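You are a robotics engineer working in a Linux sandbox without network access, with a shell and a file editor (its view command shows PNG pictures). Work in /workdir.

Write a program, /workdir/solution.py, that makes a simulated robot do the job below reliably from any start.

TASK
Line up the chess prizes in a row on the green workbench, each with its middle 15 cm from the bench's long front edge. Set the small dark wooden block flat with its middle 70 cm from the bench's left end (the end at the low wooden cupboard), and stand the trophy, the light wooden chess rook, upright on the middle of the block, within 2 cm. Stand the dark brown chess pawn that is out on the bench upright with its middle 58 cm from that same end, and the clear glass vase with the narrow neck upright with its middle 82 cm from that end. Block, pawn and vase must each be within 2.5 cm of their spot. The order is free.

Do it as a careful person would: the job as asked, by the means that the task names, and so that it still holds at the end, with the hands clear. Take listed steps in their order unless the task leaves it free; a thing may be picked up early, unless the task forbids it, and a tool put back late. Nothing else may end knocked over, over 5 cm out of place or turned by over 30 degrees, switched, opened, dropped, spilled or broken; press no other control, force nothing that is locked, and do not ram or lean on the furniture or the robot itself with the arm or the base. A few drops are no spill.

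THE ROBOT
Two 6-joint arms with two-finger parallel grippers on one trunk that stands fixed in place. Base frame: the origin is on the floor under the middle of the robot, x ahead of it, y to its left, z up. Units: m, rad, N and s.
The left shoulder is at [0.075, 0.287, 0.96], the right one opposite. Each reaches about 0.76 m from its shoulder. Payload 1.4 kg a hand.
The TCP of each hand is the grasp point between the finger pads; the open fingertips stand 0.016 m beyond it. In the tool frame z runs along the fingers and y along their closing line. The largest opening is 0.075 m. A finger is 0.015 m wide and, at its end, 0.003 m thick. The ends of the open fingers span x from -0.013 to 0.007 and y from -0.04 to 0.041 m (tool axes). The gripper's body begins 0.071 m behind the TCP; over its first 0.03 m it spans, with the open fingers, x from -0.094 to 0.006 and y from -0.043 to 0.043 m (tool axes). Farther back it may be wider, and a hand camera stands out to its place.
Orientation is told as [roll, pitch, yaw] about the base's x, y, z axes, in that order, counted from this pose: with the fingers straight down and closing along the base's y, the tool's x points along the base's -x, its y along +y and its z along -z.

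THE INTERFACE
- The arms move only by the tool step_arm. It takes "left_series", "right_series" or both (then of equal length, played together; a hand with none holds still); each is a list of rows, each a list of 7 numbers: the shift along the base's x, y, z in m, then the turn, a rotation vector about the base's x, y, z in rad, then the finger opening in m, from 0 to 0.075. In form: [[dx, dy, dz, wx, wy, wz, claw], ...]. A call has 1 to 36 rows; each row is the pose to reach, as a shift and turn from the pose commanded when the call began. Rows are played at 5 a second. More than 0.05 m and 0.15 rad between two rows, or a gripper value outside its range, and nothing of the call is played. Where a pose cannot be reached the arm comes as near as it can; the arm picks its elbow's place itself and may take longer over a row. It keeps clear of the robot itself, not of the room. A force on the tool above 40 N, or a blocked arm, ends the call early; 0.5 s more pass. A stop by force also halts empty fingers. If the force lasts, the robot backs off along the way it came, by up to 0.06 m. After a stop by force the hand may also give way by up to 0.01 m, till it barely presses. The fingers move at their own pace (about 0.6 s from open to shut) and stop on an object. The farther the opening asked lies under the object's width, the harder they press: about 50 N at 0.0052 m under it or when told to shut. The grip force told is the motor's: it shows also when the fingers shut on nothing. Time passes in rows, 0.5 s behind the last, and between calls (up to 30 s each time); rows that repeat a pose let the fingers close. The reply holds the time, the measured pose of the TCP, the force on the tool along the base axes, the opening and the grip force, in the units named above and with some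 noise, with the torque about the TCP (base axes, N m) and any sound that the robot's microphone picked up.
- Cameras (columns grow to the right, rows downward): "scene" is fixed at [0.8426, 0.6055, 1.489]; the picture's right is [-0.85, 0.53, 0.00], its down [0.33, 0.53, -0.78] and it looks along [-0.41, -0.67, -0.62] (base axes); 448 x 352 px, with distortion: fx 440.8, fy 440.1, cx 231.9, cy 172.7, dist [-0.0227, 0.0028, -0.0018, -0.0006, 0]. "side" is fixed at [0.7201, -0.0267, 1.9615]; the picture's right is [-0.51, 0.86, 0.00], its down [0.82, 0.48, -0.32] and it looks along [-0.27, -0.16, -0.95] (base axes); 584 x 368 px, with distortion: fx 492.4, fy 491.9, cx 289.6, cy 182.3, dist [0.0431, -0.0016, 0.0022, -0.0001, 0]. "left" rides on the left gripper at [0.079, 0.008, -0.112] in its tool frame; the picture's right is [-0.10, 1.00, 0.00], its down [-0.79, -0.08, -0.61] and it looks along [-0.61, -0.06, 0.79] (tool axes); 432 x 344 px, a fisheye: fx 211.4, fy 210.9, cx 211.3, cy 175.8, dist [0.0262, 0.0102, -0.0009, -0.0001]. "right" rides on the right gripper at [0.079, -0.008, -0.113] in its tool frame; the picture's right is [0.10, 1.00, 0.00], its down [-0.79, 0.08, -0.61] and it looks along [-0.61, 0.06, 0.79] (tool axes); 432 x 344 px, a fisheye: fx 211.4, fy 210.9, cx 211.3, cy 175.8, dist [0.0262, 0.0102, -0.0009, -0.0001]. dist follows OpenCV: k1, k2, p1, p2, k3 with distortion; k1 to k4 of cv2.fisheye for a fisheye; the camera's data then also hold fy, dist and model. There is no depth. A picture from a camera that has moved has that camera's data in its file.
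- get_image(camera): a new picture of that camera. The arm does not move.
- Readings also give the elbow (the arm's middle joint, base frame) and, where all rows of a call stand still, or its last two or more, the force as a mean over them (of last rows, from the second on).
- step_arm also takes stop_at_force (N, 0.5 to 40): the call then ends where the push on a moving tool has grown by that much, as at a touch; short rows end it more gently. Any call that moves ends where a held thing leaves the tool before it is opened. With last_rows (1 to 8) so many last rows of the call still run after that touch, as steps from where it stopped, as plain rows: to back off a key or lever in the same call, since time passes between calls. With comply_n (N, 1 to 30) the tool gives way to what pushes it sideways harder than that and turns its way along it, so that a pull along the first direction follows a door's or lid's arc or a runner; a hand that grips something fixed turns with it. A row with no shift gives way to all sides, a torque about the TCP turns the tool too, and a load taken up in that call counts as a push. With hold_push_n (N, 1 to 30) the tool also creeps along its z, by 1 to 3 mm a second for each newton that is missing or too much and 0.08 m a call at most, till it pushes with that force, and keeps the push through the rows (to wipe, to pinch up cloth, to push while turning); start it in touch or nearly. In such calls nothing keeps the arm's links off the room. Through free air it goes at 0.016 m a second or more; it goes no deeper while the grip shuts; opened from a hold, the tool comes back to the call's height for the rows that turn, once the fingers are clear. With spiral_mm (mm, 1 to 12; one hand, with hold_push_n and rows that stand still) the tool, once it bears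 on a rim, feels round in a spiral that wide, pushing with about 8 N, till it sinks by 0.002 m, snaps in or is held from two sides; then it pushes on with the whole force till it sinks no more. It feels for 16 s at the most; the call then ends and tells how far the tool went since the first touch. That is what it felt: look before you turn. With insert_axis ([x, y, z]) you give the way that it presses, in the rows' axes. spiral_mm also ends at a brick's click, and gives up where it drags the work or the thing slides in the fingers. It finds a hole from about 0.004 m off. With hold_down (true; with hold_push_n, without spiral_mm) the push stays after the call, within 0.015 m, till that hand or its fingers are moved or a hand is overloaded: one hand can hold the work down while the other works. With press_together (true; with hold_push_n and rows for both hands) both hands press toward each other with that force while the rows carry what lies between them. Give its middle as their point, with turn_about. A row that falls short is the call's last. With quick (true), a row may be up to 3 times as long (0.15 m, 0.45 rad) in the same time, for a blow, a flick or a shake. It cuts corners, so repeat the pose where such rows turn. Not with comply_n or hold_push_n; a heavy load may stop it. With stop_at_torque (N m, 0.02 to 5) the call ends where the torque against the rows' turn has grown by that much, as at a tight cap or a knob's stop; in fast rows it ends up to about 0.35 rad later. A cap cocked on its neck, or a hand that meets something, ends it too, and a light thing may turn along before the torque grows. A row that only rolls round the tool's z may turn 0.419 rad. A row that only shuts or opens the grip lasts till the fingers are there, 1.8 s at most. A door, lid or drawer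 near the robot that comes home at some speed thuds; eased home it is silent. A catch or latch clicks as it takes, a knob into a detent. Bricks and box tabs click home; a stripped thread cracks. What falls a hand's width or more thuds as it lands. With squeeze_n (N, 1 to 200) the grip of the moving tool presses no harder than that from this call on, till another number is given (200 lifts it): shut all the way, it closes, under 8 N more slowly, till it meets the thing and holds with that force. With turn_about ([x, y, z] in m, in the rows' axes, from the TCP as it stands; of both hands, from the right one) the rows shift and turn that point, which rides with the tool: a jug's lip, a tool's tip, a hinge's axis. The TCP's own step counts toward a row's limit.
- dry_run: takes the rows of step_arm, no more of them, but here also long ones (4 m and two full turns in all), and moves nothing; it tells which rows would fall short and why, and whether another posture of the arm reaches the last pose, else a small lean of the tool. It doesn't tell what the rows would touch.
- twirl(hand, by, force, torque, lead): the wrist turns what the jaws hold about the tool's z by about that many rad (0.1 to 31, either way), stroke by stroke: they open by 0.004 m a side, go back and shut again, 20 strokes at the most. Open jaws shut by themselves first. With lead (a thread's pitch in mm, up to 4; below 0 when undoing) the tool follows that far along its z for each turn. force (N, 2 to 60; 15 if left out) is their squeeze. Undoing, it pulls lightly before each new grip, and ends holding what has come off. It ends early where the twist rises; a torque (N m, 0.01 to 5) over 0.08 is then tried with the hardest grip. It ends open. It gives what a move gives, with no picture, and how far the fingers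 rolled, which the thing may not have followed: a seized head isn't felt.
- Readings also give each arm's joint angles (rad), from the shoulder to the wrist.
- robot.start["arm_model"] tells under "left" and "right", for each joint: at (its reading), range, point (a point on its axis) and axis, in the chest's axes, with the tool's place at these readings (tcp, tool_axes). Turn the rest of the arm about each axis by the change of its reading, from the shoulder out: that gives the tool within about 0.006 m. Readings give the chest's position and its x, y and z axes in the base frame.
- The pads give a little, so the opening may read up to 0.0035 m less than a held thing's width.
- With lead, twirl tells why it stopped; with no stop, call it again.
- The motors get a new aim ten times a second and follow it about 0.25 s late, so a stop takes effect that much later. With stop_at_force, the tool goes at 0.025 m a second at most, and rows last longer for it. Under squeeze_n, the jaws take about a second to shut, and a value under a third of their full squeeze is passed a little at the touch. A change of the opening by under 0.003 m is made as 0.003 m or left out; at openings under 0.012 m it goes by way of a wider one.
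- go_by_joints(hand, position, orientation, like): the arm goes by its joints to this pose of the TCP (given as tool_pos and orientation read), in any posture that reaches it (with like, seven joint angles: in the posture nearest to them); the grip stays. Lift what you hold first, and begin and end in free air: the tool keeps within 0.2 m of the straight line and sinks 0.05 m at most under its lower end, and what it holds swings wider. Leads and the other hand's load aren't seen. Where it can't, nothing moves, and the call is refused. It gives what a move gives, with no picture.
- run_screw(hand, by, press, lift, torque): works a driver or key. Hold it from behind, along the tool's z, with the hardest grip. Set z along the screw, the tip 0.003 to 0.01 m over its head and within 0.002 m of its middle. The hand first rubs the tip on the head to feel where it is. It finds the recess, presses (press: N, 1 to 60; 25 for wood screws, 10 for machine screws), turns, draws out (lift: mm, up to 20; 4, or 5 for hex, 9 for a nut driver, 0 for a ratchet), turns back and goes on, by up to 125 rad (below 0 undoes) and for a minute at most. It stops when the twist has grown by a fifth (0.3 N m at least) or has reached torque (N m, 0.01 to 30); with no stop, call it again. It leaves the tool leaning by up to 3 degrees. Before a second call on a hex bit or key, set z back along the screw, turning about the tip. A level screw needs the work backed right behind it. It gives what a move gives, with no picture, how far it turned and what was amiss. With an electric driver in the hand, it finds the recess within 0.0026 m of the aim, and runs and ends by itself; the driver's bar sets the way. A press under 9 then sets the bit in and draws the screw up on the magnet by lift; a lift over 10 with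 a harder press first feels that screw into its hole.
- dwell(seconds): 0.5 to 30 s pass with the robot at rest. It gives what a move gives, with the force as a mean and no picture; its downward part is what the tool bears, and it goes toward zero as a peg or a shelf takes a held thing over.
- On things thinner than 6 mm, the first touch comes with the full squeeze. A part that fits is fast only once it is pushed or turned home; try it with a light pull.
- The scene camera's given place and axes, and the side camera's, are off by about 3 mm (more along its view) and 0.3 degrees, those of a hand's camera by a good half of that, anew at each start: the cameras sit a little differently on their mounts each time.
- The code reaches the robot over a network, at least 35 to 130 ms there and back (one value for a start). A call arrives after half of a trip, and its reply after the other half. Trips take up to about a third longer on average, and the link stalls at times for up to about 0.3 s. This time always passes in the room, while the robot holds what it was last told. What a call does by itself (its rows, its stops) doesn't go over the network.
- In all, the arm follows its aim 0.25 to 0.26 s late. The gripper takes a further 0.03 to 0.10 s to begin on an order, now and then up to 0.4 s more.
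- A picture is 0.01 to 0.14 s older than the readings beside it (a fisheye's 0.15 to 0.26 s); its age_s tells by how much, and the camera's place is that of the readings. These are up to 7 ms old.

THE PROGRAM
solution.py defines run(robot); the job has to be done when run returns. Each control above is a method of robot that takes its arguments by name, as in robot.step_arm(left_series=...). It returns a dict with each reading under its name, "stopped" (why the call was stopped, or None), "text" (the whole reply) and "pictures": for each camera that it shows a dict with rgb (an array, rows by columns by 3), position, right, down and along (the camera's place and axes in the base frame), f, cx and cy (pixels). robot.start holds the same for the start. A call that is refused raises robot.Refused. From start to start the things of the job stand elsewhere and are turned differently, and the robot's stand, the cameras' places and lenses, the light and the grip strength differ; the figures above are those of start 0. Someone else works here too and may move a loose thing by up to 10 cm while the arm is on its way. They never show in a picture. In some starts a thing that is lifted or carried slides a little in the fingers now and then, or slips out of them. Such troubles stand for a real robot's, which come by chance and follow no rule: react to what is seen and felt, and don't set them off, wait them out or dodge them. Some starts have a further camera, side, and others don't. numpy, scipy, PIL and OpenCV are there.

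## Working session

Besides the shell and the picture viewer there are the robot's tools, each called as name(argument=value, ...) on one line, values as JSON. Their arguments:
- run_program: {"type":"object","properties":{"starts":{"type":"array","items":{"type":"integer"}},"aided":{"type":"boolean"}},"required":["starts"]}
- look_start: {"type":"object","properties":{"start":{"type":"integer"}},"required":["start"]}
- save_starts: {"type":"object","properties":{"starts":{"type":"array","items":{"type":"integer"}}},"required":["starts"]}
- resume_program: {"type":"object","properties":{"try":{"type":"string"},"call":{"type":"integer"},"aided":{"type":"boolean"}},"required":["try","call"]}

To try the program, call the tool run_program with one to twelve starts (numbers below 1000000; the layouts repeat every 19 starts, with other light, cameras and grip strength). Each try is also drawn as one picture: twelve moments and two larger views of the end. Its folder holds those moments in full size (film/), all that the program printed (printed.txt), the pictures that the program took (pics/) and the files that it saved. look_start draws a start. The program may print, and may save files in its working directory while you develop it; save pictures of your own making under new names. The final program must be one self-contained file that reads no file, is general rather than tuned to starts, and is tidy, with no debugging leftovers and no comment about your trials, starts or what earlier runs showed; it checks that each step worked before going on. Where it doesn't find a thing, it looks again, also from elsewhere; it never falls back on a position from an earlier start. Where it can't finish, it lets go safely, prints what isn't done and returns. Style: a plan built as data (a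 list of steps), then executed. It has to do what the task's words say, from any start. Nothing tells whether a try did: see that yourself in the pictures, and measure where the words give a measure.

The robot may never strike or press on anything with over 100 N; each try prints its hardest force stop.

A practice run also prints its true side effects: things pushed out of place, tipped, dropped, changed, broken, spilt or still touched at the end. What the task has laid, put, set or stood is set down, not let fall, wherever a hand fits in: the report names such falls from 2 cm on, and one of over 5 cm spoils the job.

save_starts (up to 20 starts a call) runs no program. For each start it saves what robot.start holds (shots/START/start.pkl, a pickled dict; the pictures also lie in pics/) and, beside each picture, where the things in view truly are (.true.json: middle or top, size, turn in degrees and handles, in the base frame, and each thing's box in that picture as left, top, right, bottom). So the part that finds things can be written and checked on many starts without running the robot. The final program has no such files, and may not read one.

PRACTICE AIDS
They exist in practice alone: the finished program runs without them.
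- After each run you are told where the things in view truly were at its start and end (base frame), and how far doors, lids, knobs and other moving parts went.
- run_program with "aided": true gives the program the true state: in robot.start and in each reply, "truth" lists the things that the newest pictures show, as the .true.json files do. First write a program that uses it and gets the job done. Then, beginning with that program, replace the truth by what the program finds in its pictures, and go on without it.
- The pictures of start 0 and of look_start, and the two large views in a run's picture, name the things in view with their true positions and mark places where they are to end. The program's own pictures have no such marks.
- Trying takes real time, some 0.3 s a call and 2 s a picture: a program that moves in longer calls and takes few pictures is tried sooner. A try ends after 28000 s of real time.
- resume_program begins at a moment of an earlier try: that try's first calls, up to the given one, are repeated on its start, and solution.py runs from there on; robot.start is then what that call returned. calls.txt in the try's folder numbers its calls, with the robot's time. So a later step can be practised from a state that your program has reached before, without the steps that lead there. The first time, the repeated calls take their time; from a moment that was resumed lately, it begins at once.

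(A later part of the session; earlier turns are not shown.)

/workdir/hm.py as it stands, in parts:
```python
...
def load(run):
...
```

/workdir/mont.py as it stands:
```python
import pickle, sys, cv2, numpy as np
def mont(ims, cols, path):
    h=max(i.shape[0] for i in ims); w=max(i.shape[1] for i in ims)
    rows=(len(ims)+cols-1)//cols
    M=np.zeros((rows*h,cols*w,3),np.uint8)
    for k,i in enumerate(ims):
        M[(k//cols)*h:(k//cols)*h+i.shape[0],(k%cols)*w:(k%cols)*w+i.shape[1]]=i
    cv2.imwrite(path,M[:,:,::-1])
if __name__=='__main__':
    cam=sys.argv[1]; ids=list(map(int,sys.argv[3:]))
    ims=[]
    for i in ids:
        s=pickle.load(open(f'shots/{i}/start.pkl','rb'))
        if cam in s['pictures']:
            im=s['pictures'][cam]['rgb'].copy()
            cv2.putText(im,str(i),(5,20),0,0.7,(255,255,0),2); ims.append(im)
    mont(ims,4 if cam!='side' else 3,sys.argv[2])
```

```bash
cd /workdir; grep -n -v "^[0-9]* held" runs/009_start12/dbg.txt | cut -c1-170 | sed -n 1,32p; python - <<'E'
import pickle,cv2
from mont import mont
ims=[]
L=pickle.load(open(f'runs/009_start12/log.pkl','rb'))
k=[n for n,(t,r) in enumerate(L) if n and r.get('pictures')][:12]
for n in k:
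    (c,p),=L[n][1]['pictures'].items(); im=p['rgb'].copy()
    cv2.putText(im,f'{n} '+' '.join(m[0] for m in L[n][1].get('_meas',[]) if m[0]!='thing'),(5,20),0,0.6,(255,255,0),2); ims.append(im)
mont(ims,4,'v/p.png')
E
```

```text
1:3 look scene b*:0.55 r*:- p*:- v*:0.97 | b[273 416   0] v[ 5 -6  0] | bench [  5. -13.] 
2:5 look left r*:0.99 p*:1.00 | p[ 9 -2  0] r[3 1 0] | bench [  3. -12.] [ 0.1  0.1  0.1  1.5  0.5 -1.1]
3:7 look left p:1.00 r:0.78 | p[ 3 -7  0] r[ 2 -4  0] | bench [ -1. -13.] [-0.   0.   0.1  2.1 -1.  -0.8]
4:9 look left p:0.99 b:0.41 | b[265 427   0] p[  5 -11   0] | bench [  0. -15.] [ 0.2 -0.2  0.1  2.2 -1.1 -0.7]
5:11 look left p:0.96 | p[  5 -11   0] | bench [  0. -14.] [ 0.1 -0.2  0.1  2.3 -1.  -0.7]
6:14 look right r:1.00 v:0.57 p:0.94 b:0.50 | b[267 426  -1] p[ 3 -6  0] r[ 1 -2  0] v[-1  0  0] | bench [ -1. -10.] [ 0.  -0.2 -0.1 -0.5  0.6 -1.5]
7:16 look right r:1.00 v:0.58 b:0.54 | b[265 425  -1] r[ 0 -2  0] v[-1 -2  0] | bench [ -2. -10.] [-0.2 -0.7 -0.1  0.5 -0.6 -1.5]
8:PLAN block l L45 y4>-45 c2.9 | rook r L25 y15>30 c5.4 | pawn l L25 y0>-30 c1.1 | vase r L25 y15>15 c0.6
9:18 look scene v:0.97 b:0.50 | b[266 424  -1] v[-1 -2  0] | bench [ -2. -10.] 
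10:-- approach block t 22.9
11:20 look left b:0.50 | b[268 426  -1] | bench [-1. -6.] [ 0.  -0.1  0.3  1.9 -1.1 -0.7]
12:22 look left b:0.55 | b[271 428  -1] | bench [ 0. -3.] [ 0.3 -0.   0.5  1.4 -0.8 -0.4]
13:24 look left b:0.51 | b[273 430  -1] | bench [1. 0.] [ 0.5  0.1  0.8  0.9 -0.7 -0.2]
14:26 look left b:0.48 | b[275 431  -1] | bench [2. 4.] [ 0.6  0.2  1.   0.5 -0.6 -0.1]
15:28 look left b:0.40 | b[277 433  -1] | bench [3. 7.] [ 0.6  0.4  1.2  0.  -0.5  0. ]
16:34 look left b:0.41 | b[279 434  -1] | bench [ 4. 10.] [ 0.8  0.5  1.4 -0.4 -0.3  0.2]
17:-- withdraw block t 52.7
18:37 look left b:0.45 | b[280 434  -1] | bench [ 4. 10.] [ 0.8  0.4  1.4 -0.4 -0.3  0.2]
19:39 look left b:0.49 b*:0.48 |  | bench [ 4. 10.] [ 0.8  0.4  1.4 -0.4 -0.3  0.2]
20:PRINT Looking and planning anew: the block is not where it was
21:PLAN block l L45 y-2>-30 c3.4 | rook r L30 y15>30 c5.5 | pawn l L25 y0>-30 c1.1 | vase r L25 y15>15 c0.7
22:41 look scene v:0.99 b:0.54 | b[277 435  -1] v[7 1 0] | bench [ 3. 10.] 
23:-- approach block t 64.8
24:43 look left b:0.51 b*:0.52 |  | bench [ 3. 10.] [ 0.8  0.4  1.5 -0.5 -0.3  0.2]
25:45 look left b:0.51 b*:0.50 |  | bench [ 3. 10.] [ 0.8  0.4  1.5 -0.5 -0.3  0.2]
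26:47 look left b:0.49 b*:0.51 |  | bench [ 3. 10.] [ 0.8  0.4  1.5 -0.5 -0.3  0.2]
27:-- withdraw block t 72.0
28:50 look left b*:0.51 |  | bench [ 3. 10.] [ 0.8  0.4  1.5 -0.5 -0.3  0.2]
29:52 look left b*:0.57 | b[257 442   0] | bench [ 4. 11.] [ 0.8  0.4  1.5 -0.5 -0.3  0.2]
30:PRINT Looking and planning anew: the block is not to be seen between the fingers
31:PLAN block l L40 y-3>-30 c2.5 | rook r L30 y15>30 c5.5 | pawn l L25 y0>-30 c1.1 | vase r L25 y15>15 c0.7
32:54 look scene v:0.97 b:0.54 | b[258 442   0] v[7 1 0] | bench [ 4. 10.] 
```

View /workdir/v/p.png

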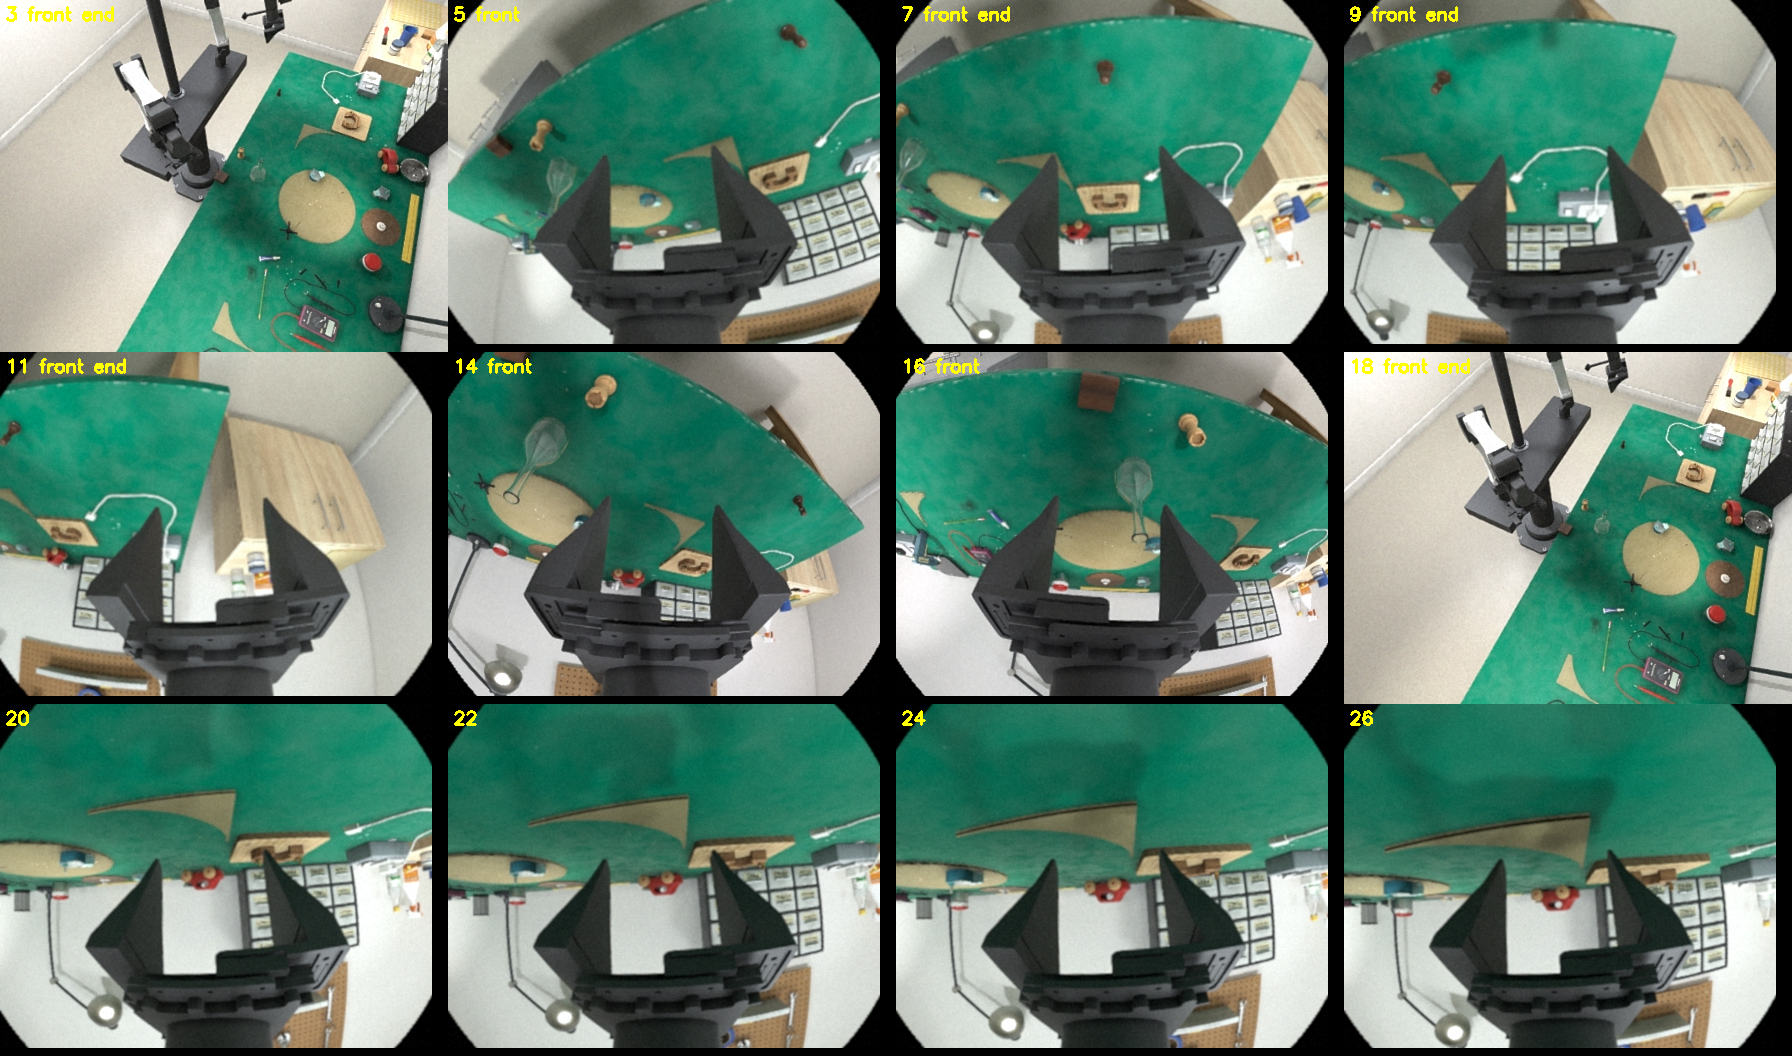

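```bash
cd /workdir; grep -n "" runs/009_start12/dbg.txt | cut -c1-165 | awk -F: '$1>=38 && $1<=62'; echo ......; n=$(grep -n "left the tool" runs/009_start12/dbg.txt | cut -d: -f1); grep -n "" runs/009_start12/dbg.txt | cut -c1-165 | awk -F: -v n=$n '$1>=n-9 && $1<=n'; echo .....;  n=$(grep -n "did not close" runs/009_start12/dbg.txt | cut -d: -f1); grep -n "" runs/009_start12/dbg.txt | cut -c1-165 | awk -F: -v n=$n '$1>=n-9 && $1<=n'
```

```text
38:64 look left b:0.46 | b[262 443   0] | bench [ 4. 13.] [ 0.9  0.3  1.6 -0.7 -0.1  0.3]
39:70 look left b:0.46 | b[263 443  -1] | bench [ 4. 13.] [ 0.9  0.2  1.7 -0.7 -0.1  0.3]
40:76 look left b:0.47 | b[264 444  -1] | bench [ 4. 14.] [ 0.9  0.1  1.7 -0.7 -0.1  0.3]
41:-- grasp block t 113.1
42:-- withdraw block t 114.3
43:85 look left b:0.55 | b[265 443  -1] | bench [ 4. 14.] [ 0.9  0.1  1.8 -0.8 -0.1  0.3]
44:87 look left b:0.55 | b[264 443  -1] | bench [ 4. 14.] [ 0.9  0.2  1.7 -0.8 -0.1  0.3]
45:PRINT Looking and planning anew: the left arm stopped in row 1 (left hand): the force on the tool passed its limit at 42 N (the readings are from after the stop);
46:PLAN block l L45 y-2>-30 c2.8 | rook r L30 y15>30 c5.6 | pawn l L25 y0>-30 c1.1 | vase r L25 y15>15 c0.7
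47:89 look scene v:0.97 b:0.54 | b[263 443  -1] v[8 2 0] | bench [ 5. 14.] 
48:-- approach block t 126.5
49:91 look left b:0.58 | b[264 443  -1] | bench [ 5. 15.] [ 1.   0.2  1.8 -0.9 -0.   0.4]
50:93 look left b:0.58 | b[264 444  -1] | bench [ 5. 15.] [ 1.   0.2  1.9 -1.   0.   0.4]
51:95 look left b:0.53 | b[265 444  -1] | bench [ 5. 15.] [ 1.   0.2  1.9 -1.1  0.   0.4]
52:97 look left b:0.45 | b[264 444  -1] | bench [ 5. 15.] [ 1.   0.2  1.9 -1.   0.1  0.4]
53:99 look left b:0.44 | b[265 444  -1] | bench [ 5. 16.] [ 1.   0.3  1.9 -1.1  0.1  0.4]
54:105 look left b:0.43 | b[265 445  -1] | bench [ 5. 16.] [ 1.   0.2  2.  -1.2  0.1  0.4]
55:111 look left b:0.41 | b[266 444  -1] | bench [ 5. 16.] [ 1.   0.2  2.  -1.2  0.1  0.4]
56:-- grasp block t 156.0
57:-- withdraw block t 158.3
58:120 look left b:0.41 b*:0.40 |  | bench [ 5. 16.] [ 1.   0.2  2.  -1.2  0.1  0.4]
59:122 look left b:0.49 b*:0.51 |  | bench [ 5. 16.] [ 1.   0.2  2.  -1.2  0.1  0.4]
60:PRINT Looking and planning anew: the left arm stopped in row 1 (left hand): the force on the tool passed its limit at 40 N (the readings are from after the stop);
61:PLAN block l L45 y-3>-30 c2.8 | rook r L30 y15>30 c5.6 | pawn l L25 y0>-30 c1.1 | vase r L25 y15>15 c0.7
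62:124 look scene v:0.97 b:0.52 | b[265 443  -1] v[9 2 0] | bench [ 5. 16.] 
......
94:-- grasp block t 229.6
95:172 held bH:0.93 w 49.3 change (array([ 0.,  2., -0.]), array([-0.,  1.,  0.])) z 0 true dz 0 dxy [9. 0.] tilt 0
96:-- carry block t 232.4
97:174 held bH:0.69 bH:0.68 bH:0.67 bH:0.63 bH:0.55 w 49.3 change (array([-0.,  0.,  0.]), array([-1., -0.,  0.])) z 11 true dz 10 dxy [ 8. -0.] tilt 1
98:176 held bH:0.71 bH:0.68 bH:0.68 bH:0.61 bH:0.56 w 49.3 change (array([-0.,  0.,  0.]), array([-0., -0.,  0.])) z 41 true dz 41 dxy [8. 1.] tilt 1
99:-- set_down block t 238.4
100:-- withdraw block t 245.2
101:184 look right b:0.90 b*:0.90 | b[11  0  0] | bench [ 5. 16.] [-0.1 -0.9  0.1 -0.1 -0.6 -1.5]
102:186 look right b:1.00 | b[10  0  0] | bench [ 5. 16.] [-0.1 -0.9  0.1 -0.1 -0.6 -1.5]
103:PRINT Looking and planning anew: the right arm stopped in row 5 (right hand): the held thing left the tool; the commanded pose is now the measured one
.....
159:289 look left p:1.00 | p[6 5 1] | bench [ 4. 13.] [ 1.1 -0.2  1.6 -0.6 -0.1  0.6]
160:291 look left p:1.00 | p[6 4 1] | bench [ 4. 12.] [ 1.1 -0.3  1.4 -0.3 -0.1  0.6]
161:293 look left p:1.00 | p[6 4 1] | bench [ 4. 12.] [ 1.1 -0.4  1.1  0.  -0.1  0.7]
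162:295 look left p:1.00 | p[6 4 1] | bench [ 4. 11.] [ 1.2 -0.4  0.9  0.2 -0.1  0.7]
163:297 look left p:1.00 | p[6 4 1] | bench [ 4. 11.] [ 1.2 -0.5  0.8  0.3 -0.1  0.7]
164:-- grasp pawn t 372.0
165:-- withdraw pawn t 375.8
166:301 look left p:1.00 | p[ 5 -1  1] | bench [ 4. 11.] [ 1.2 -0.5  0.8  0.4 -0.1  0.7]
167:303 look left p:1.00 | p[ 5 -1  1] | bench [ 4. 10.] [ 1.1 -0.6  0.8  0.4 -0.1  0.6]
168:PRINT Looking and planning anew: the fingers did not close on the pawn as they should
```

```bash
cd /workdir && ls && wc -l src/* && cat mk.sh && cat src/a_base* src/b_shapes*
```

```text
aid.py
aidrun.py
col.py
core.py
crops.py
data.py
dev.py
fr.py
geo.py
gmask_left.npy
gmask_right.npy
hm.py
hm2.py
hm3.py
hm4.py
kin.py
map.npy
mk.sh
mkmap.py
mont.py
ov.py
ovl.py
pics
probe_head.py
prof.py
rec.py
replay.py
res.py
runs
shots
show.py
solution.py
src
start0
stub.py
summ.py
t2.py
t3.py
tp2.py
tplan.py
truepose.py
v
vz.py
  114 src/a_base.py
   65 src/b2_kin.py
  117 src/b_shapes.py
  232 src/c1_view.py
  278 src/c2_belief.py
   87 src/d_arm.py
  243 src/e_plan.py
  234 src/f_work.py
 1370 total
#!/bin/bash
cd /workdir
cat src/a_base.py src/b_shapes.py src/b2_kin.py src/c1_view.py src/c2_belief.py src/d_arm.py src/e_plan.py src/f_work.py > core.py
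if [ "$1" = final ]; then cp core.py solution.py; else cat core.py dev.py > solution.py; fi
"""Line up the chess prizes on the green workbench.

The cameras keep one belief about the bench, the four things and the hands' own errors.
From it a list of transfers is planned; each is carried out under the eye of the hand's
camera and checked, and the rest is planned anew from what is then seen.
"""
import copy
import itertools
from dataclasses import dataclass, replace
from functools import cached_property

import cv2
import numpy as np
from scipy.ndimage import map_coordinates
from scipy.spatial.transform import Rotation

SIDES = ("left", "right")
UP = np.array([0.0, 0.0, 1.0])
BENCH_TOP = 0.80
BENCH_SLAB = 0.03


# ------------------------------------------------------------------------------ the job

@dataclass(frozen=True)
class Goal:
    """A thing stands so far from the bench's left end, or on another thing."""
    name: str
    tolerance: float
    from_end: float = None
    on: str = None


FROM_FRONT_EDGE = 0.15
JOB = (
    Goal("block", 0.025, from_end=0.70),
    Goal("rook", 0.020, on="block"),
    Goal("pawn", 0.025, from_end=0.58),
    Goal("vase", 0.025, from_end=0.82),
)


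class Trouble(Exception):
    """A step did not work out."""


# ----------------------------------------------------------------------------- geometry

def turn(vector):
    """Rotation matrices of rotation vectors."""
    vector = np.asarray(vector, float)
    matrices = Rotation.from_rotvec(vector.reshape(-1, 3)).as_matrix()
    return matrices.reshape(vector.shape[:-1] + (3, 3))


def turn_vector(matrix):
    """Rotation vectors of rotation matrices."""
    vectors = Rotation.from_matrix(matrix.reshape(-1, 3, 3)).as_rotvec()
    return vectors.reshape(matrix.shape[:-1])


def pose_of(position=(0, 0, 0), rotation=np.eye(3)):
    """Homogeneous poses; both arguments may be stacks."""
    position = np.asarray(position, float)
    pose = np.zeros(np.broadcast_shapes(position.shape[:-1], rotation.shape[:-2]) + (4, 4))
    pose[..., :3, :3], pose[..., :3, 3], pose[..., 3, 3] = rotation, position, 1
    return pose


def place(pose, points):
    """Points of a body, as they lie when the body has this pose (or these poses)."""
    return points @ np.swapaxes(pose[..., :3, :3], -1, -2) + pose[..., None, :3, 3]


def moved(pose, shift=(0, 0, 0), twist=(0, 0, 0)):
    """The pose shifted, and turned about its own origin, along the base's axes."""
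    return pose_of(pose[..., :3, 3] + shift, turn(twist) @ pose[..., :3, :3])


def motion(start, end):
    """The shift and the turn that lead from one pose to another, as six numbers."""
    twist = turn_vector(end[..., :3, :3] @ np.swapaxes(start[..., :3, :3], -1, -2))
    return np.concatenate([end[..., :3, 3] - start[..., :3, 3], twist], -1)


def along_path(waypoints, stride, swing):
    """Poses from behind the first waypoint to the last, so many m and rad apart at most."""
    poses = []
    for start, end in itertools.pairwise(waypoints):
        step = motion(start, end)
        count = max(np.linalg.norm(step[:3]) / stride, np.linalg.norm(step[3:]) / swing)
        shares = np.linspace(0, 1, int(count) + 2)[1:, None]
        poses.append(moved(start, shares * step[:3], shares * step[3:]))
    return np.concatenate(poses)


def tool_pose(position, yaw, lean):
    """The hand heads toward yaw, its fingers swung forward from straight down by lean."""
    fingers_down = np.diag([-1.0, 1.0, -1.0])
    heading = turn(np.multiply.outer(yaw, UP))
    return pose_of(position, heading @ turn(np.multiply.outer(lean, [0, -1, 0])) @ fingers_down)


def upright(rotation):
    """The rotation with its z axis set straight up by the shortest way."""
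    axis = np.cross(rotation[:, 2], UP)
    return turn(axis * np.arccos(np.clip(rotation[2, 2], -1, 1)) / (np.linalg.norm(axis) + 1e-12)) @ rotation


def grid(*axes):
    """All combinations of the axes' values, one a row."""
    return np.stack(np.meshgrid(*axes, indexing="ij"), -1).reshape(-1, len(axes))


# --------------------------------------------------------------------------- the things

@dataclass(frozen=True)
class Shape:
    """A body about a vertical axis, round or square, with its origin under its foot."""
    profile_mm: tuple
    grip_height: float
    grip_width: float
    square: bool = False
    glass: bool = False
    lightness: tuple = ()
    warmth: float = 0.0

    @cached_property
    def profile(self):
        """Heights and radii, from the foot up."""
        return np.array(self.profile_mm, float).T / 1000

    @property
    def height(self):
        return self.profile[0, -1]

    @property
    def radius(self):
        return self.profile[1].max()

    @property
    def middle(self):
        return self.height / 2 * UP

    def skin(self, heights, count):
        """Rings of so many points on the surface, at these heights."""
        angles = np.arange(count) * 2 * np.pi / count
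        ring = np.stack([np.cos(angles), np.sin(angles)], -1)
        if self.square:
            ring /= np.abs(ring).max(-1, keepdims=True)
        across = np.interp(heights, *self.profile)[:, None, None] * ring
        return np.dstack([across, np.repeat(heights[:, None], count, 1)])

    @cached_property
    def cloud(self):
        return self.skin(np.linspace(0, self.height, int(self.height / 0.012) + 2), 16).reshape(-1, 3)

    @cached_property
    def rings(self):
        return self.skin(self.profile[0], 32)

    @cached_property
    def fine_skin(self):
        return self.skin(np.linspace(0, self.height, 24), 32).reshape(-1, 3)

    @cached_property
    def core(self):
        """Points well inside the body, more of them where it is wide."""
        heights = np.linspace(0, self.height, 50)
        bulk = np.cumsum(np.interp(heights, *self.profile) ** 2)
        levels = np.interp(np.linspace(0.08, 0.92, 6), bulk / bulk[-1], heights)
        return self.skin(levels, 8).reshape(-1, 3)[::3] * [0.72, 0.72, 1]

    def distance(self, points):
        """How far points, given in the body's frame, are from it."""
        across = np.abs(points[..., :2])
        if self.square:
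            aside = np.linalg.norm(np.maximum(across - self.radius, 0), axis=-1)
        else:
            heights = self.profile[0]
            widest_above = np.maximum.accumulate(self.profile[1, ::-1])[::-1]
            radius = np.interp(points[..., 2] - 0.012, heights, widest_above)
            aside = np.maximum(np.hypot(across[..., 0], across[..., 1]) - radius, 0)
        beyond = np.maximum(np.abs(points[..., 2] - self.height / 2) - self.height / 2, 0)
        return np.hypot(aside, beyond)


SHAPES = {
    "block": Shape(((0, 24.3), (20, 24.3)),
                   grip_height=0.021, grip_width=0.05, square=True, lightness=(0.1, 0.2, 1.3, 1.7), warmth=0.2),
    "rook": Shape(((0, 15.5), (4, 15.8), (10, 13), (15, 9.9), (22, 8.7), (35, 8.5), (42, 12.2), (56, 12)),
                  grip_height=0.04, grip_width=0.0237, lightness=(0.6, 0.85, 2.6, 3.2), warmth=0.3),
    "pawn": Shape(((0, 13.3), (4, 13.2), (10, 10.3), (15, 7.2), (28, 4.8), (30.5, 8), (33, 4.8), (36, 7), (40, 7.6),
                   (45, 6.1), (48, 1.5)),
                  grip_height=0.034, grip_width=0.0153, lightness=(0.05, 0.1, 0.85, 1.1), warmth=0.08),
    "vase": Shape(((0, 28), (10, 32.6), (20, 33.7), (44, 31.9), (62, 21.5), (78, 11.5), (88, 8.6), (130, 8.4), (150, 12)),
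                  grip_height=0.118, grip_width=0.021, glass=True),
}


def hand_parts(opening):
    """Points on the two fingers, the gripper's body, the camera and the wrist, in the tool frame."""
    finger = np.concatenate([
        grid(np.linspace(0.007, -0.013 - 0.081 * share ** 1.3, 2 + int(5 * share)),
             opening / 2 + np.array([0, 0.004 + 0.022 * share ** 1.5]), [0.016 - 0.08 * share])
        for share in np.linspace(0, 1, 9)])
    body = grid(np.linspace(-0.094, 0.006, 7), np.linspace(-0.043, 0.043, 6), [-0.07])
    camera = np.concatenate([grid([0.072, 0.085, 0.1], [-0.018, 0, 0.018], [-0.106, -0.132]),
                             grid([0.01, 0.03, 0.05], [0], [-0.112])])
    wrist = np.concatenate([grid([-0.078, -0.043, -0.008], [-0.035, 0, 0.035], [-0.1, -0.13, -0.16, -0.2, -0.24]),
                            grid([-0.125, -0.1], [-0.035, 0, 0.035], [-0.13, -0.165, -0.2])])
    return finger, finger * [1, -1, 1], body, camera, wrist


def hand_cloud(opening):
    return np.concatenate(hand_parts(opening))


def without(layout, name):
    return {other: pose for other, pose in layout.items() if other != name}


def clearance(poses, cloud, layout):
    """For each pose of a cloud, its least distance from the things of a layout."""
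    gap = np.full(len(poses), np.inf)
    for name, pose in layout.items():
        points = place(np.linalg.inv(pose) @ poses, cloud)
        gap = np.minimum(gap, SHAPES[name].distance(points).min(-1))
    return gap
```

```bash
cd /workdir && cat src/b2_kin* src/c1_view*
```

```text
# --------------------------------------------------------------------- the arms' joints

class Kinematics:
    """An arm's six moving joints, for stacks of postures."""

    WEIGHTS = np.array([1, 1, 1, 0.25, 0.25, 0.25])

    def __init__(self, start, side):
        model = start["arm_model"][side]
        chest = pose_of(start["chest position"], np.array(start["chest axes"]).T)
        self.moving = [low < high for low, high in model["range"]]
        self.rest = np.array(model["at"])[self.moving]
        self.low, self.high = np.array(model["range"])[self.moving].T
        self.points = place(chest, np.array(model["point"])[self.moving])
        self.axes = np.array(model["axis"])[self.moving] @ chest[:3, :3].T
        tool_axes = Rotation.from_matrix(np.array(model["tool_axes"]).T).as_matrix()
        self.tool = chest @ pose_of(model["tcp"], tool_axes)
        self.rest_jacobian = self.forward(self.rest)[1]

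    def forward(self, angles):
        """The tool's poses and Jacobians."""
        link = pose_of(np.zeros(angles.shape[:-1] + (3,)))
        points, axes = [], []
        for point, axis, change in zip(self.points, self.axes, (angles - self.rest).T):
            points.append(link[..., :3, :3] @ point + link[..., :3, 3])
            axes.append(link[..., :3, :3] @ axis)
            rotation = turn(np.multiply.outer(change, axis))
            link = link @ pose_of(point - rotation @ point, rotation)
        tool = link @ self.tool
        axes = np.stack(axes, -1)
        levers = tool[..., :3, 3:] - np.stack(points, -1)
        return tool, np.concatenate([np.cross(axes, levers, axis=-2), axes], -2)

    def inverse(self, poses, offsets=0):
        """Joint readings for the poses, if the joints are off by so much; also Jacobians, and which are reached."""
        angles = np.tile(self.rest, (len(poses), 1))
        jacobians = np.zeros((len(poses), 6, 6))
        busy = np.arange(len(poses))
        for _ in range(25):
            tool, jacobians[busy] = self.forward(angles[busy] + offsets)
            miss = motion(tool, poses[busy]) * self.WEIGHTS
            unsolved = np.linalg.norm(miss, axis=1) > 1e-4
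            busy, miss = busy[unsolved], miss[unsolved]
            if not len(busy):
                break
            slope = jacobians[busy] * self.WEIGHTS[:, None]
            back = np.swapaxes(slope, 1, 2)
            step = (back @ np.linalg.solve(slope @ back + 1e-4 * np.eye(6), miss[..., None]))[..., 0]
            step /= np.maximum(1, np.abs(step).max(1, keepdims=True) / 0.4)
            angles[busy] = np.clip(angles[busy] + step, self.low, self.high)
        return angles, jacobians, ~np.isin(np.arange(len(poses)), busy)

    def strain(self, angles, jacobians, reached):
        """0 for an easy posture, 1 near a joint's limit or full stretch, infinite beyond."""
        room = np.minimum(angles - self.low, self.high - angles).min(1)
        agility = np.linalg.svd(jacobians * self.WEIGHTS[:, None], compute_uv=False)[:, -1]
        strain = np.maximum(np.interp(room, [0.08, 0.35], [1, 0]), np.interp(agility, [0.035, 0.07], [1, 0]))
        return np.where(reached, strain, np.inf)

    def bearing(self, position):
        """The direction in which the arm stretches toward a position."""
        away = np.asarray(position)[..., :2] - self.points[0, :2]
        return np.arctan2(away[..., 1], away[..., 0])


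# ------------------------------------------------------------------------- the pictures

def ramp(values, low, high):
    return np.clip((values - low) / (high - low), 0, 1)


def blurred(image, sigma):
    return cv2.GaussianBlur(image.astype(np.float32), (0, 0), sigma)


def camera_pose(picture):
    axes = np.array([picture["right"], picture["down"], picture["along"]]).T
    return pose_of(picture["position"], Rotation.from_matrix(axes).as_matrix())


class View:
    """A picture with its lens, its camera's pose, and how each pixel differs from the green."""

    def __init__(self, picture):
        self.pose = self.told_pose = camera_pose(picture)
        self.focal = np.array([picture["f"], picture.get("fy", picture["f"])])
        self.centre = np.array([picture["cx"], picture["cy"]])
        self.lens = np.array(picture.get("dist", np.zeros(5)), float)
        self.fisheye = picture.get("model") == "fisheye"
        red, green, blue = np.moveaxis(blurred(picture["rgb"], 0.7), -1, 0)
        self.redness = (red + 1) / (green + 2)
        bench = blurred((self.redness < 0.42) & (green > 15), 1) > 0.95

        def of_bench(image):
            usual = np.median(image[bench]) if bench.any() else 1.0
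            return (blurred(image * bench, 14) + 0.002 * usual) / (blurred(bench, 14) + 0.002)

        self.cover = 1 - (green - red) / of_bench(green - red)
        self.veil = self.redness - of_bench(self.redness)
        self.lightness = red / of_bench(green)
        self.brightness = np.log(red + green + blue + 40)
        self.warmth = (red - blue) / (green + 2)
        self.usable = (blurred(picture["rgb"].max(-1) < 6, 2) < 0.3).astype(np.float32)

    def pixels(self, points):
        """Where points of the base frame show."""
        x, y, z = np.moveaxis((points - self.pose[:3, 3]) @ self.pose[:3, :3], -1, 0)
        k = self.lens
        if self.fisheye:
            off_axis = np.hypot(x, y) + 1e-12
            angle = np.arctan2(off_axis, z)
            scale = angle * np.polyval([*k[3::-1], 1], angle ** 2) / off_axis
            return np.stack([x * scale, y * scale], -1) * self.focal + self.centre
        x, y = np.clip(np.array([x, y]) / np.maximum(z, 1e-3), -1.5, 1.5)
        r2 = x * x + y * y
        scale = np.polyval([k[4], k[1], k[0], 1], r2) + 2 * (k[2] * y + k[3] * x)
        return np.stack([x * scale + k[3] * r2, y * scale + k[2] * r2], -1) * self.focal + self.centre

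    def sample(self, image, pixels):
        """An image's values at pixels; 0 outside of it."""
        return map_coordinates(image, [pixels[..., 1], pixels[..., 0]], order=1)

    def pixel_size(self, point):
        return np.linalg.norm(point - self.pose[:3, 3], axis=-1) / self.focal[0]

    def behind(self, bodies, margin=3):
        """This view without the pixels that some convex bodies cover."""
        view = copy.copy(self)
        view.usable = self.usable.copy()
        for points in bodies:
            hull = cv2.convexHull(self.pixels(points).round().astype(np.int32))
            cv2.fillConvexPoly(view.usable, hull, 0)
            cv2.polylines(view.usable, [hull], True, 0, 2 * margin)
        return view

    def edges(self, pixels, normals, reach, glass=False):
        """How far out along its normal each pixel has a body's edge, and how much that edge counts.

        An edge against the green counts 1, one against anything else a half, none 0.
        """
        offsets = np.arange(-reach - 2.5, reach + 2.6, 0.5)
        probes = pixels[:, None] + offsets[:, None] * normals[:, None]

        def inner_and_outer(image, near, far):
            values = self.sample(image, probes)
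            return np.roll(values, near, 1), np.roll(values, -far, 1)

        inner, outer = inner_and_outer(self.redness, 3, 5)
        on_green = outer < 0.6
        fitting = np.where(on_green, inner - outer > (0.1 if glass else 0.25), glass | (inner > 0.9))
        fitting &= np.minimum(*inner_and_outer(self.usable, 3, 5)) > 0.99
        darker = -np.subtract(*inner_and_outer(self.brightness, 2, 2))
        drop = np.subtract(*inner_and_outer(self.veil if glass else self.cover, 2, 2))
        drop = np.where(on_green, drop, 0.5 * (darker if glass else np.abs(darker)))
        before, after = np.roll(drop, 1, 1), np.roll(drop, -1, 1)
        fitting &= (drop >= before) & (drop > after) & (np.abs(offsets) <= reach)
        merit = fitting * np.minimum(drop, 0.25 if glass else 0.6) * np.exp(-0.5 * (offsets / reach) ** 2)
        best = np.arange(len(pixels)), merit.argmax(1)
        between = 0.25 * (after - before)[best] / np.maximum((2 * drop - before - after)[best], 1e-6)
        worth = (merit[best] > (0.05 if glass else 0.12)) * np.where(on_green[best], 1, 0.5)
        return offsets[best[1]] + np.clip(between, -0.25, 0.25), worth


def find_border(view, origin, along, inward, spans, leeway):
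    """Two points far apart on a straight border of the green, near a line; or None."""
    offsets = np.arange(-leeway, leeway, 0.002)
    line = origin + spans[:, None] * along

    def across(points):
        pixels = view.pixels(points)
        normals = view.pixels(points + 0.001 * inward) - pixels
        return pixels, normals / (np.linalg.norm(normals, axis=-1, keepdims=True) + 1e-9)

    pixels, normals = across(line[:, None] + offsets[:, None] * inward)
    green = ramp(view.redness, 0.7, 0.5)
    evidence = np.prod([view.sample(view.usable * (green if step > 0 else 1 - green), pixels + step * normals)
                        for step in (-9, -2, 2, 5)], 0)
    centred = spans - spans.mean()
    slants = np.arange(-0.2, 0.2, 0.002 / centred[-1])
    rows, columns = np.indices(evidence.shape)
    votes = np.array([map_coordinates(evidence, [rows, columns + slant * centred[:, None] / 0.002], order=1).sum(0)
                      for slant in slants])
    slant, offset = np.unravel_index(votes.argmax(), votes.shape)
    line = line + (offsets[offset] + slants[slant] * centred)[:, None] * inward

    pixels, normals = across(line)
    metres = 0.001 / np.maximum(np.linalg.norm(view.pixels(line + 0.001 * inward) - pixels, axis=1), 1e-9)
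    shifts, worth = view.edges(pixels, normals, 4)
    good = (worth == 1) & (metres < 0.012)
    for slack in (3, 1.5, 1, 1):
        if good.sum() < 10:
            return None
        fitted = np.polyval(np.polyfit(centred[good], (shifts * metres)[good], 1, w=1 / metres[good]), centred)
        good &= np.abs(shifts - fitted / metres) < slack
    return (line + fitted[:, None] * inward)[good][[1, -2]] if good.sum() >= 10 else None


def outline(view, shape, pose):
    """Points on a thing's outline in a view, with their pixels and outward normals."""
    rings = place(pose, shape.rings.reshape(-1, 3))
    pixels = view.pixels(rings)
    corner = pixels.min(0) - 1
    zoom = 300 / np.ptp(pixels, axis=0).max()
    drawn = ((pixels - corner) * zoom).round().astype(np.int32).reshape(len(shape.rings), -1, 2)
    mask = np.zeros(drawn.reshape(-1, 2).max(0)[::-1] + 3, np.uint8)
    for lower, upper in itertools.pairwise(drawn):
        cv2.fillConvexPoly(mask, cv2.convexHull(np.concatenate([lower, upper])), 1)
    border = max(cv2.findContours(mask, cv2.RETR_EXTERNAL, cv2.CHAIN_APPROX_NONE)[0], key=len)[:, 0]
    picks = np.linspace(0, len(border), 72, endpoint=False).astype(int)
    tangents = border[(picks + 5) % len(border)] - border[picks - 5]
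    normals = tangents[:, ::-1] * [-1, 1] / np.linalg.norm(tangents, axis=1, keepdims=True)
    on_border = border[picks] / zoom + corner
    skin = place(pose, shape.fine_skin)
    nearest = np.linalg.norm(view.pixels(skin) - on_border[:, None], axis=-1).argmin(1)
    return skin[nearest], on_border, normals


@dataclass
class Sighting:
    """A thing as one view shows it; the spread is that of its middle."""
    pose: np.ndarray
    spread: np.ndarray
    match: float


def fit_outline(view, shape, guess, leeway):
    """Lay the thing's outline on the picture's edges; leeway is the guess's, for six freedoms."""
    centred = pose_of(shape.middle)
    start = middle = guess @ centred
    size = view.pixel_size(start[:3, 3])
    prior = np.diag(np.asarray(leeway, float) ** -2)
    for reach in (0.007, 0.005, 0.003, 0.002, 0.002):
        points, pixels, normals = outline(view, shape, middle @ np.linalg.inv(centred))
        offsets, worth = view.edges(pixels, normals, np.ceil(reach / size + 1), shape.glass)
        nudged = np.stack([view.pixels(points + 1e-4 * axis) - view.pixels(points) for axis in np.eye(3)], 1)
        by_shift = (nudged * normals[:, None]).sum(-1) / 1e-4
        slope = np.hstack([by_shift, np.cross(points - middle[:3, 3], by_shift)])
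        slack = 0.5 + 0.0005 / size
        step = np.zeros(6)
        for softness in (4, 2, 1, 1):
            weights = worth ** 2 / (1 + ((offsets - slope @ step) / (softness * slack)) ** 2) / (1.2 * slack) ** 2
            knowledge = slope.T @ (weights[:, None] * slope) + prior
            step = np.linalg.solve(knowledge, slope.T @ (weights * offsets) - prior @ motion(start, middle))
        middle = moved(middle, step[:3], step[3:])
    agreeing = worth * (np.abs(offsets - slope @ step) < 1.3 * slack)
    match = agreeing.mean() / max(view.sample(view.usable, pixels + 2 * normals).mean(), 0.6)
    return Sighting(middle @ np.linalg.inv(centred), np.linalg.inv(knowledge)[:3, :3], match)


def likeness(view, shape, poses):
    """For each pose, how much the picture shows the thing's colour there and green around it."""
    if shape.glass:
        body = ramp(view.veil, 0.08, 0.22) * (1 - 0.5 * ramp(view.redness, 0.88, 1.0))
    else:
        body = ramp(view.cover, 0.5, 0.9) * ramp(view.redness, 0.45, 0.8)
    core = view.pixels(place(poses, shape.core))
    weights = view.sample(view.usable, core)
    seen = np.maximum(weights.sum(1), 0.3 * weights.shape[1])
    inside = (view.sample(body, core) * weights).sum(1) / seen
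    if not shape.glass:
        lightness, warmth = ((view.sample(image, core) * weights).sum(1) / (weights.sum(1) + 1e-6)
                             for image in (view.lightness, view.warmth))
        inside *= np.interp(lightness, shape.lightness, [0, 1, 1, 0]) * ramp(warmth, shape.warmth - 0.2, shape.warmth)
    scores = np.zeros(len(poses))
    likely = inside > 0.35
    middles = place(poses[likely], shape.middle[None])
    sight = middles - view.pose[:3, 3]
    across = np.cross(sight, UP + 1e-3)
    upward = np.cross(across, sight)
    across, upward = (v / np.linalg.norm(v, axis=-1, keepdims=True) for v in (across, upward))
    angles = np.linspace(0, 2 * np.pi, 16, endpoint=False)[:, None]
    outward = np.cos(angles) * across + np.sin(angles) * upward
    hull = place(poses[likely], shape.cloud)
    farthest = np.take_along_axis(hull, (outward @ np.swapaxes(hull, 1, 2)).argmax(-1)[..., None], 1)
    around = view.pixels(farthest + outward * (0.002 + 2 * view.pixel_size(middles))[..., None])
    weights = view.sample(view.usable, around)
    green = (view.sample(ramp(view.veil, 0.3, 0.12), around) * weights).sum(1) / (weights.sum(1) + 1e-6)
    scores[likely] = inside[likely] * (0.3 + 0.7 * green)
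    return scores


def search(view, shape, poses, leeway):
    """The best sighting of a thing near any of these poses, or None."""
    scores = likeness(view, shape, poses)
    middles = place(poses, shape.middle[None])[:, 0]
    sightings = []
    while len(sightings) < 3 and scores.max(initial=0) > 0.25:
        best = scores.argmax()
        sighting = fit_outline(view, shape, poses[best], leeway)
        sighting.match *= likeness(view, shape, sighting.pose[None])[0] ** 0.5
        sightings.append(sighting)
        if sighting.match > 0.75:
            break
        scores[np.linalg.norm(middles - middles[best], axis=1) < 0.012] = 0
    return max(sightings, key=lambda sighting: sighting.match, default=None)
```

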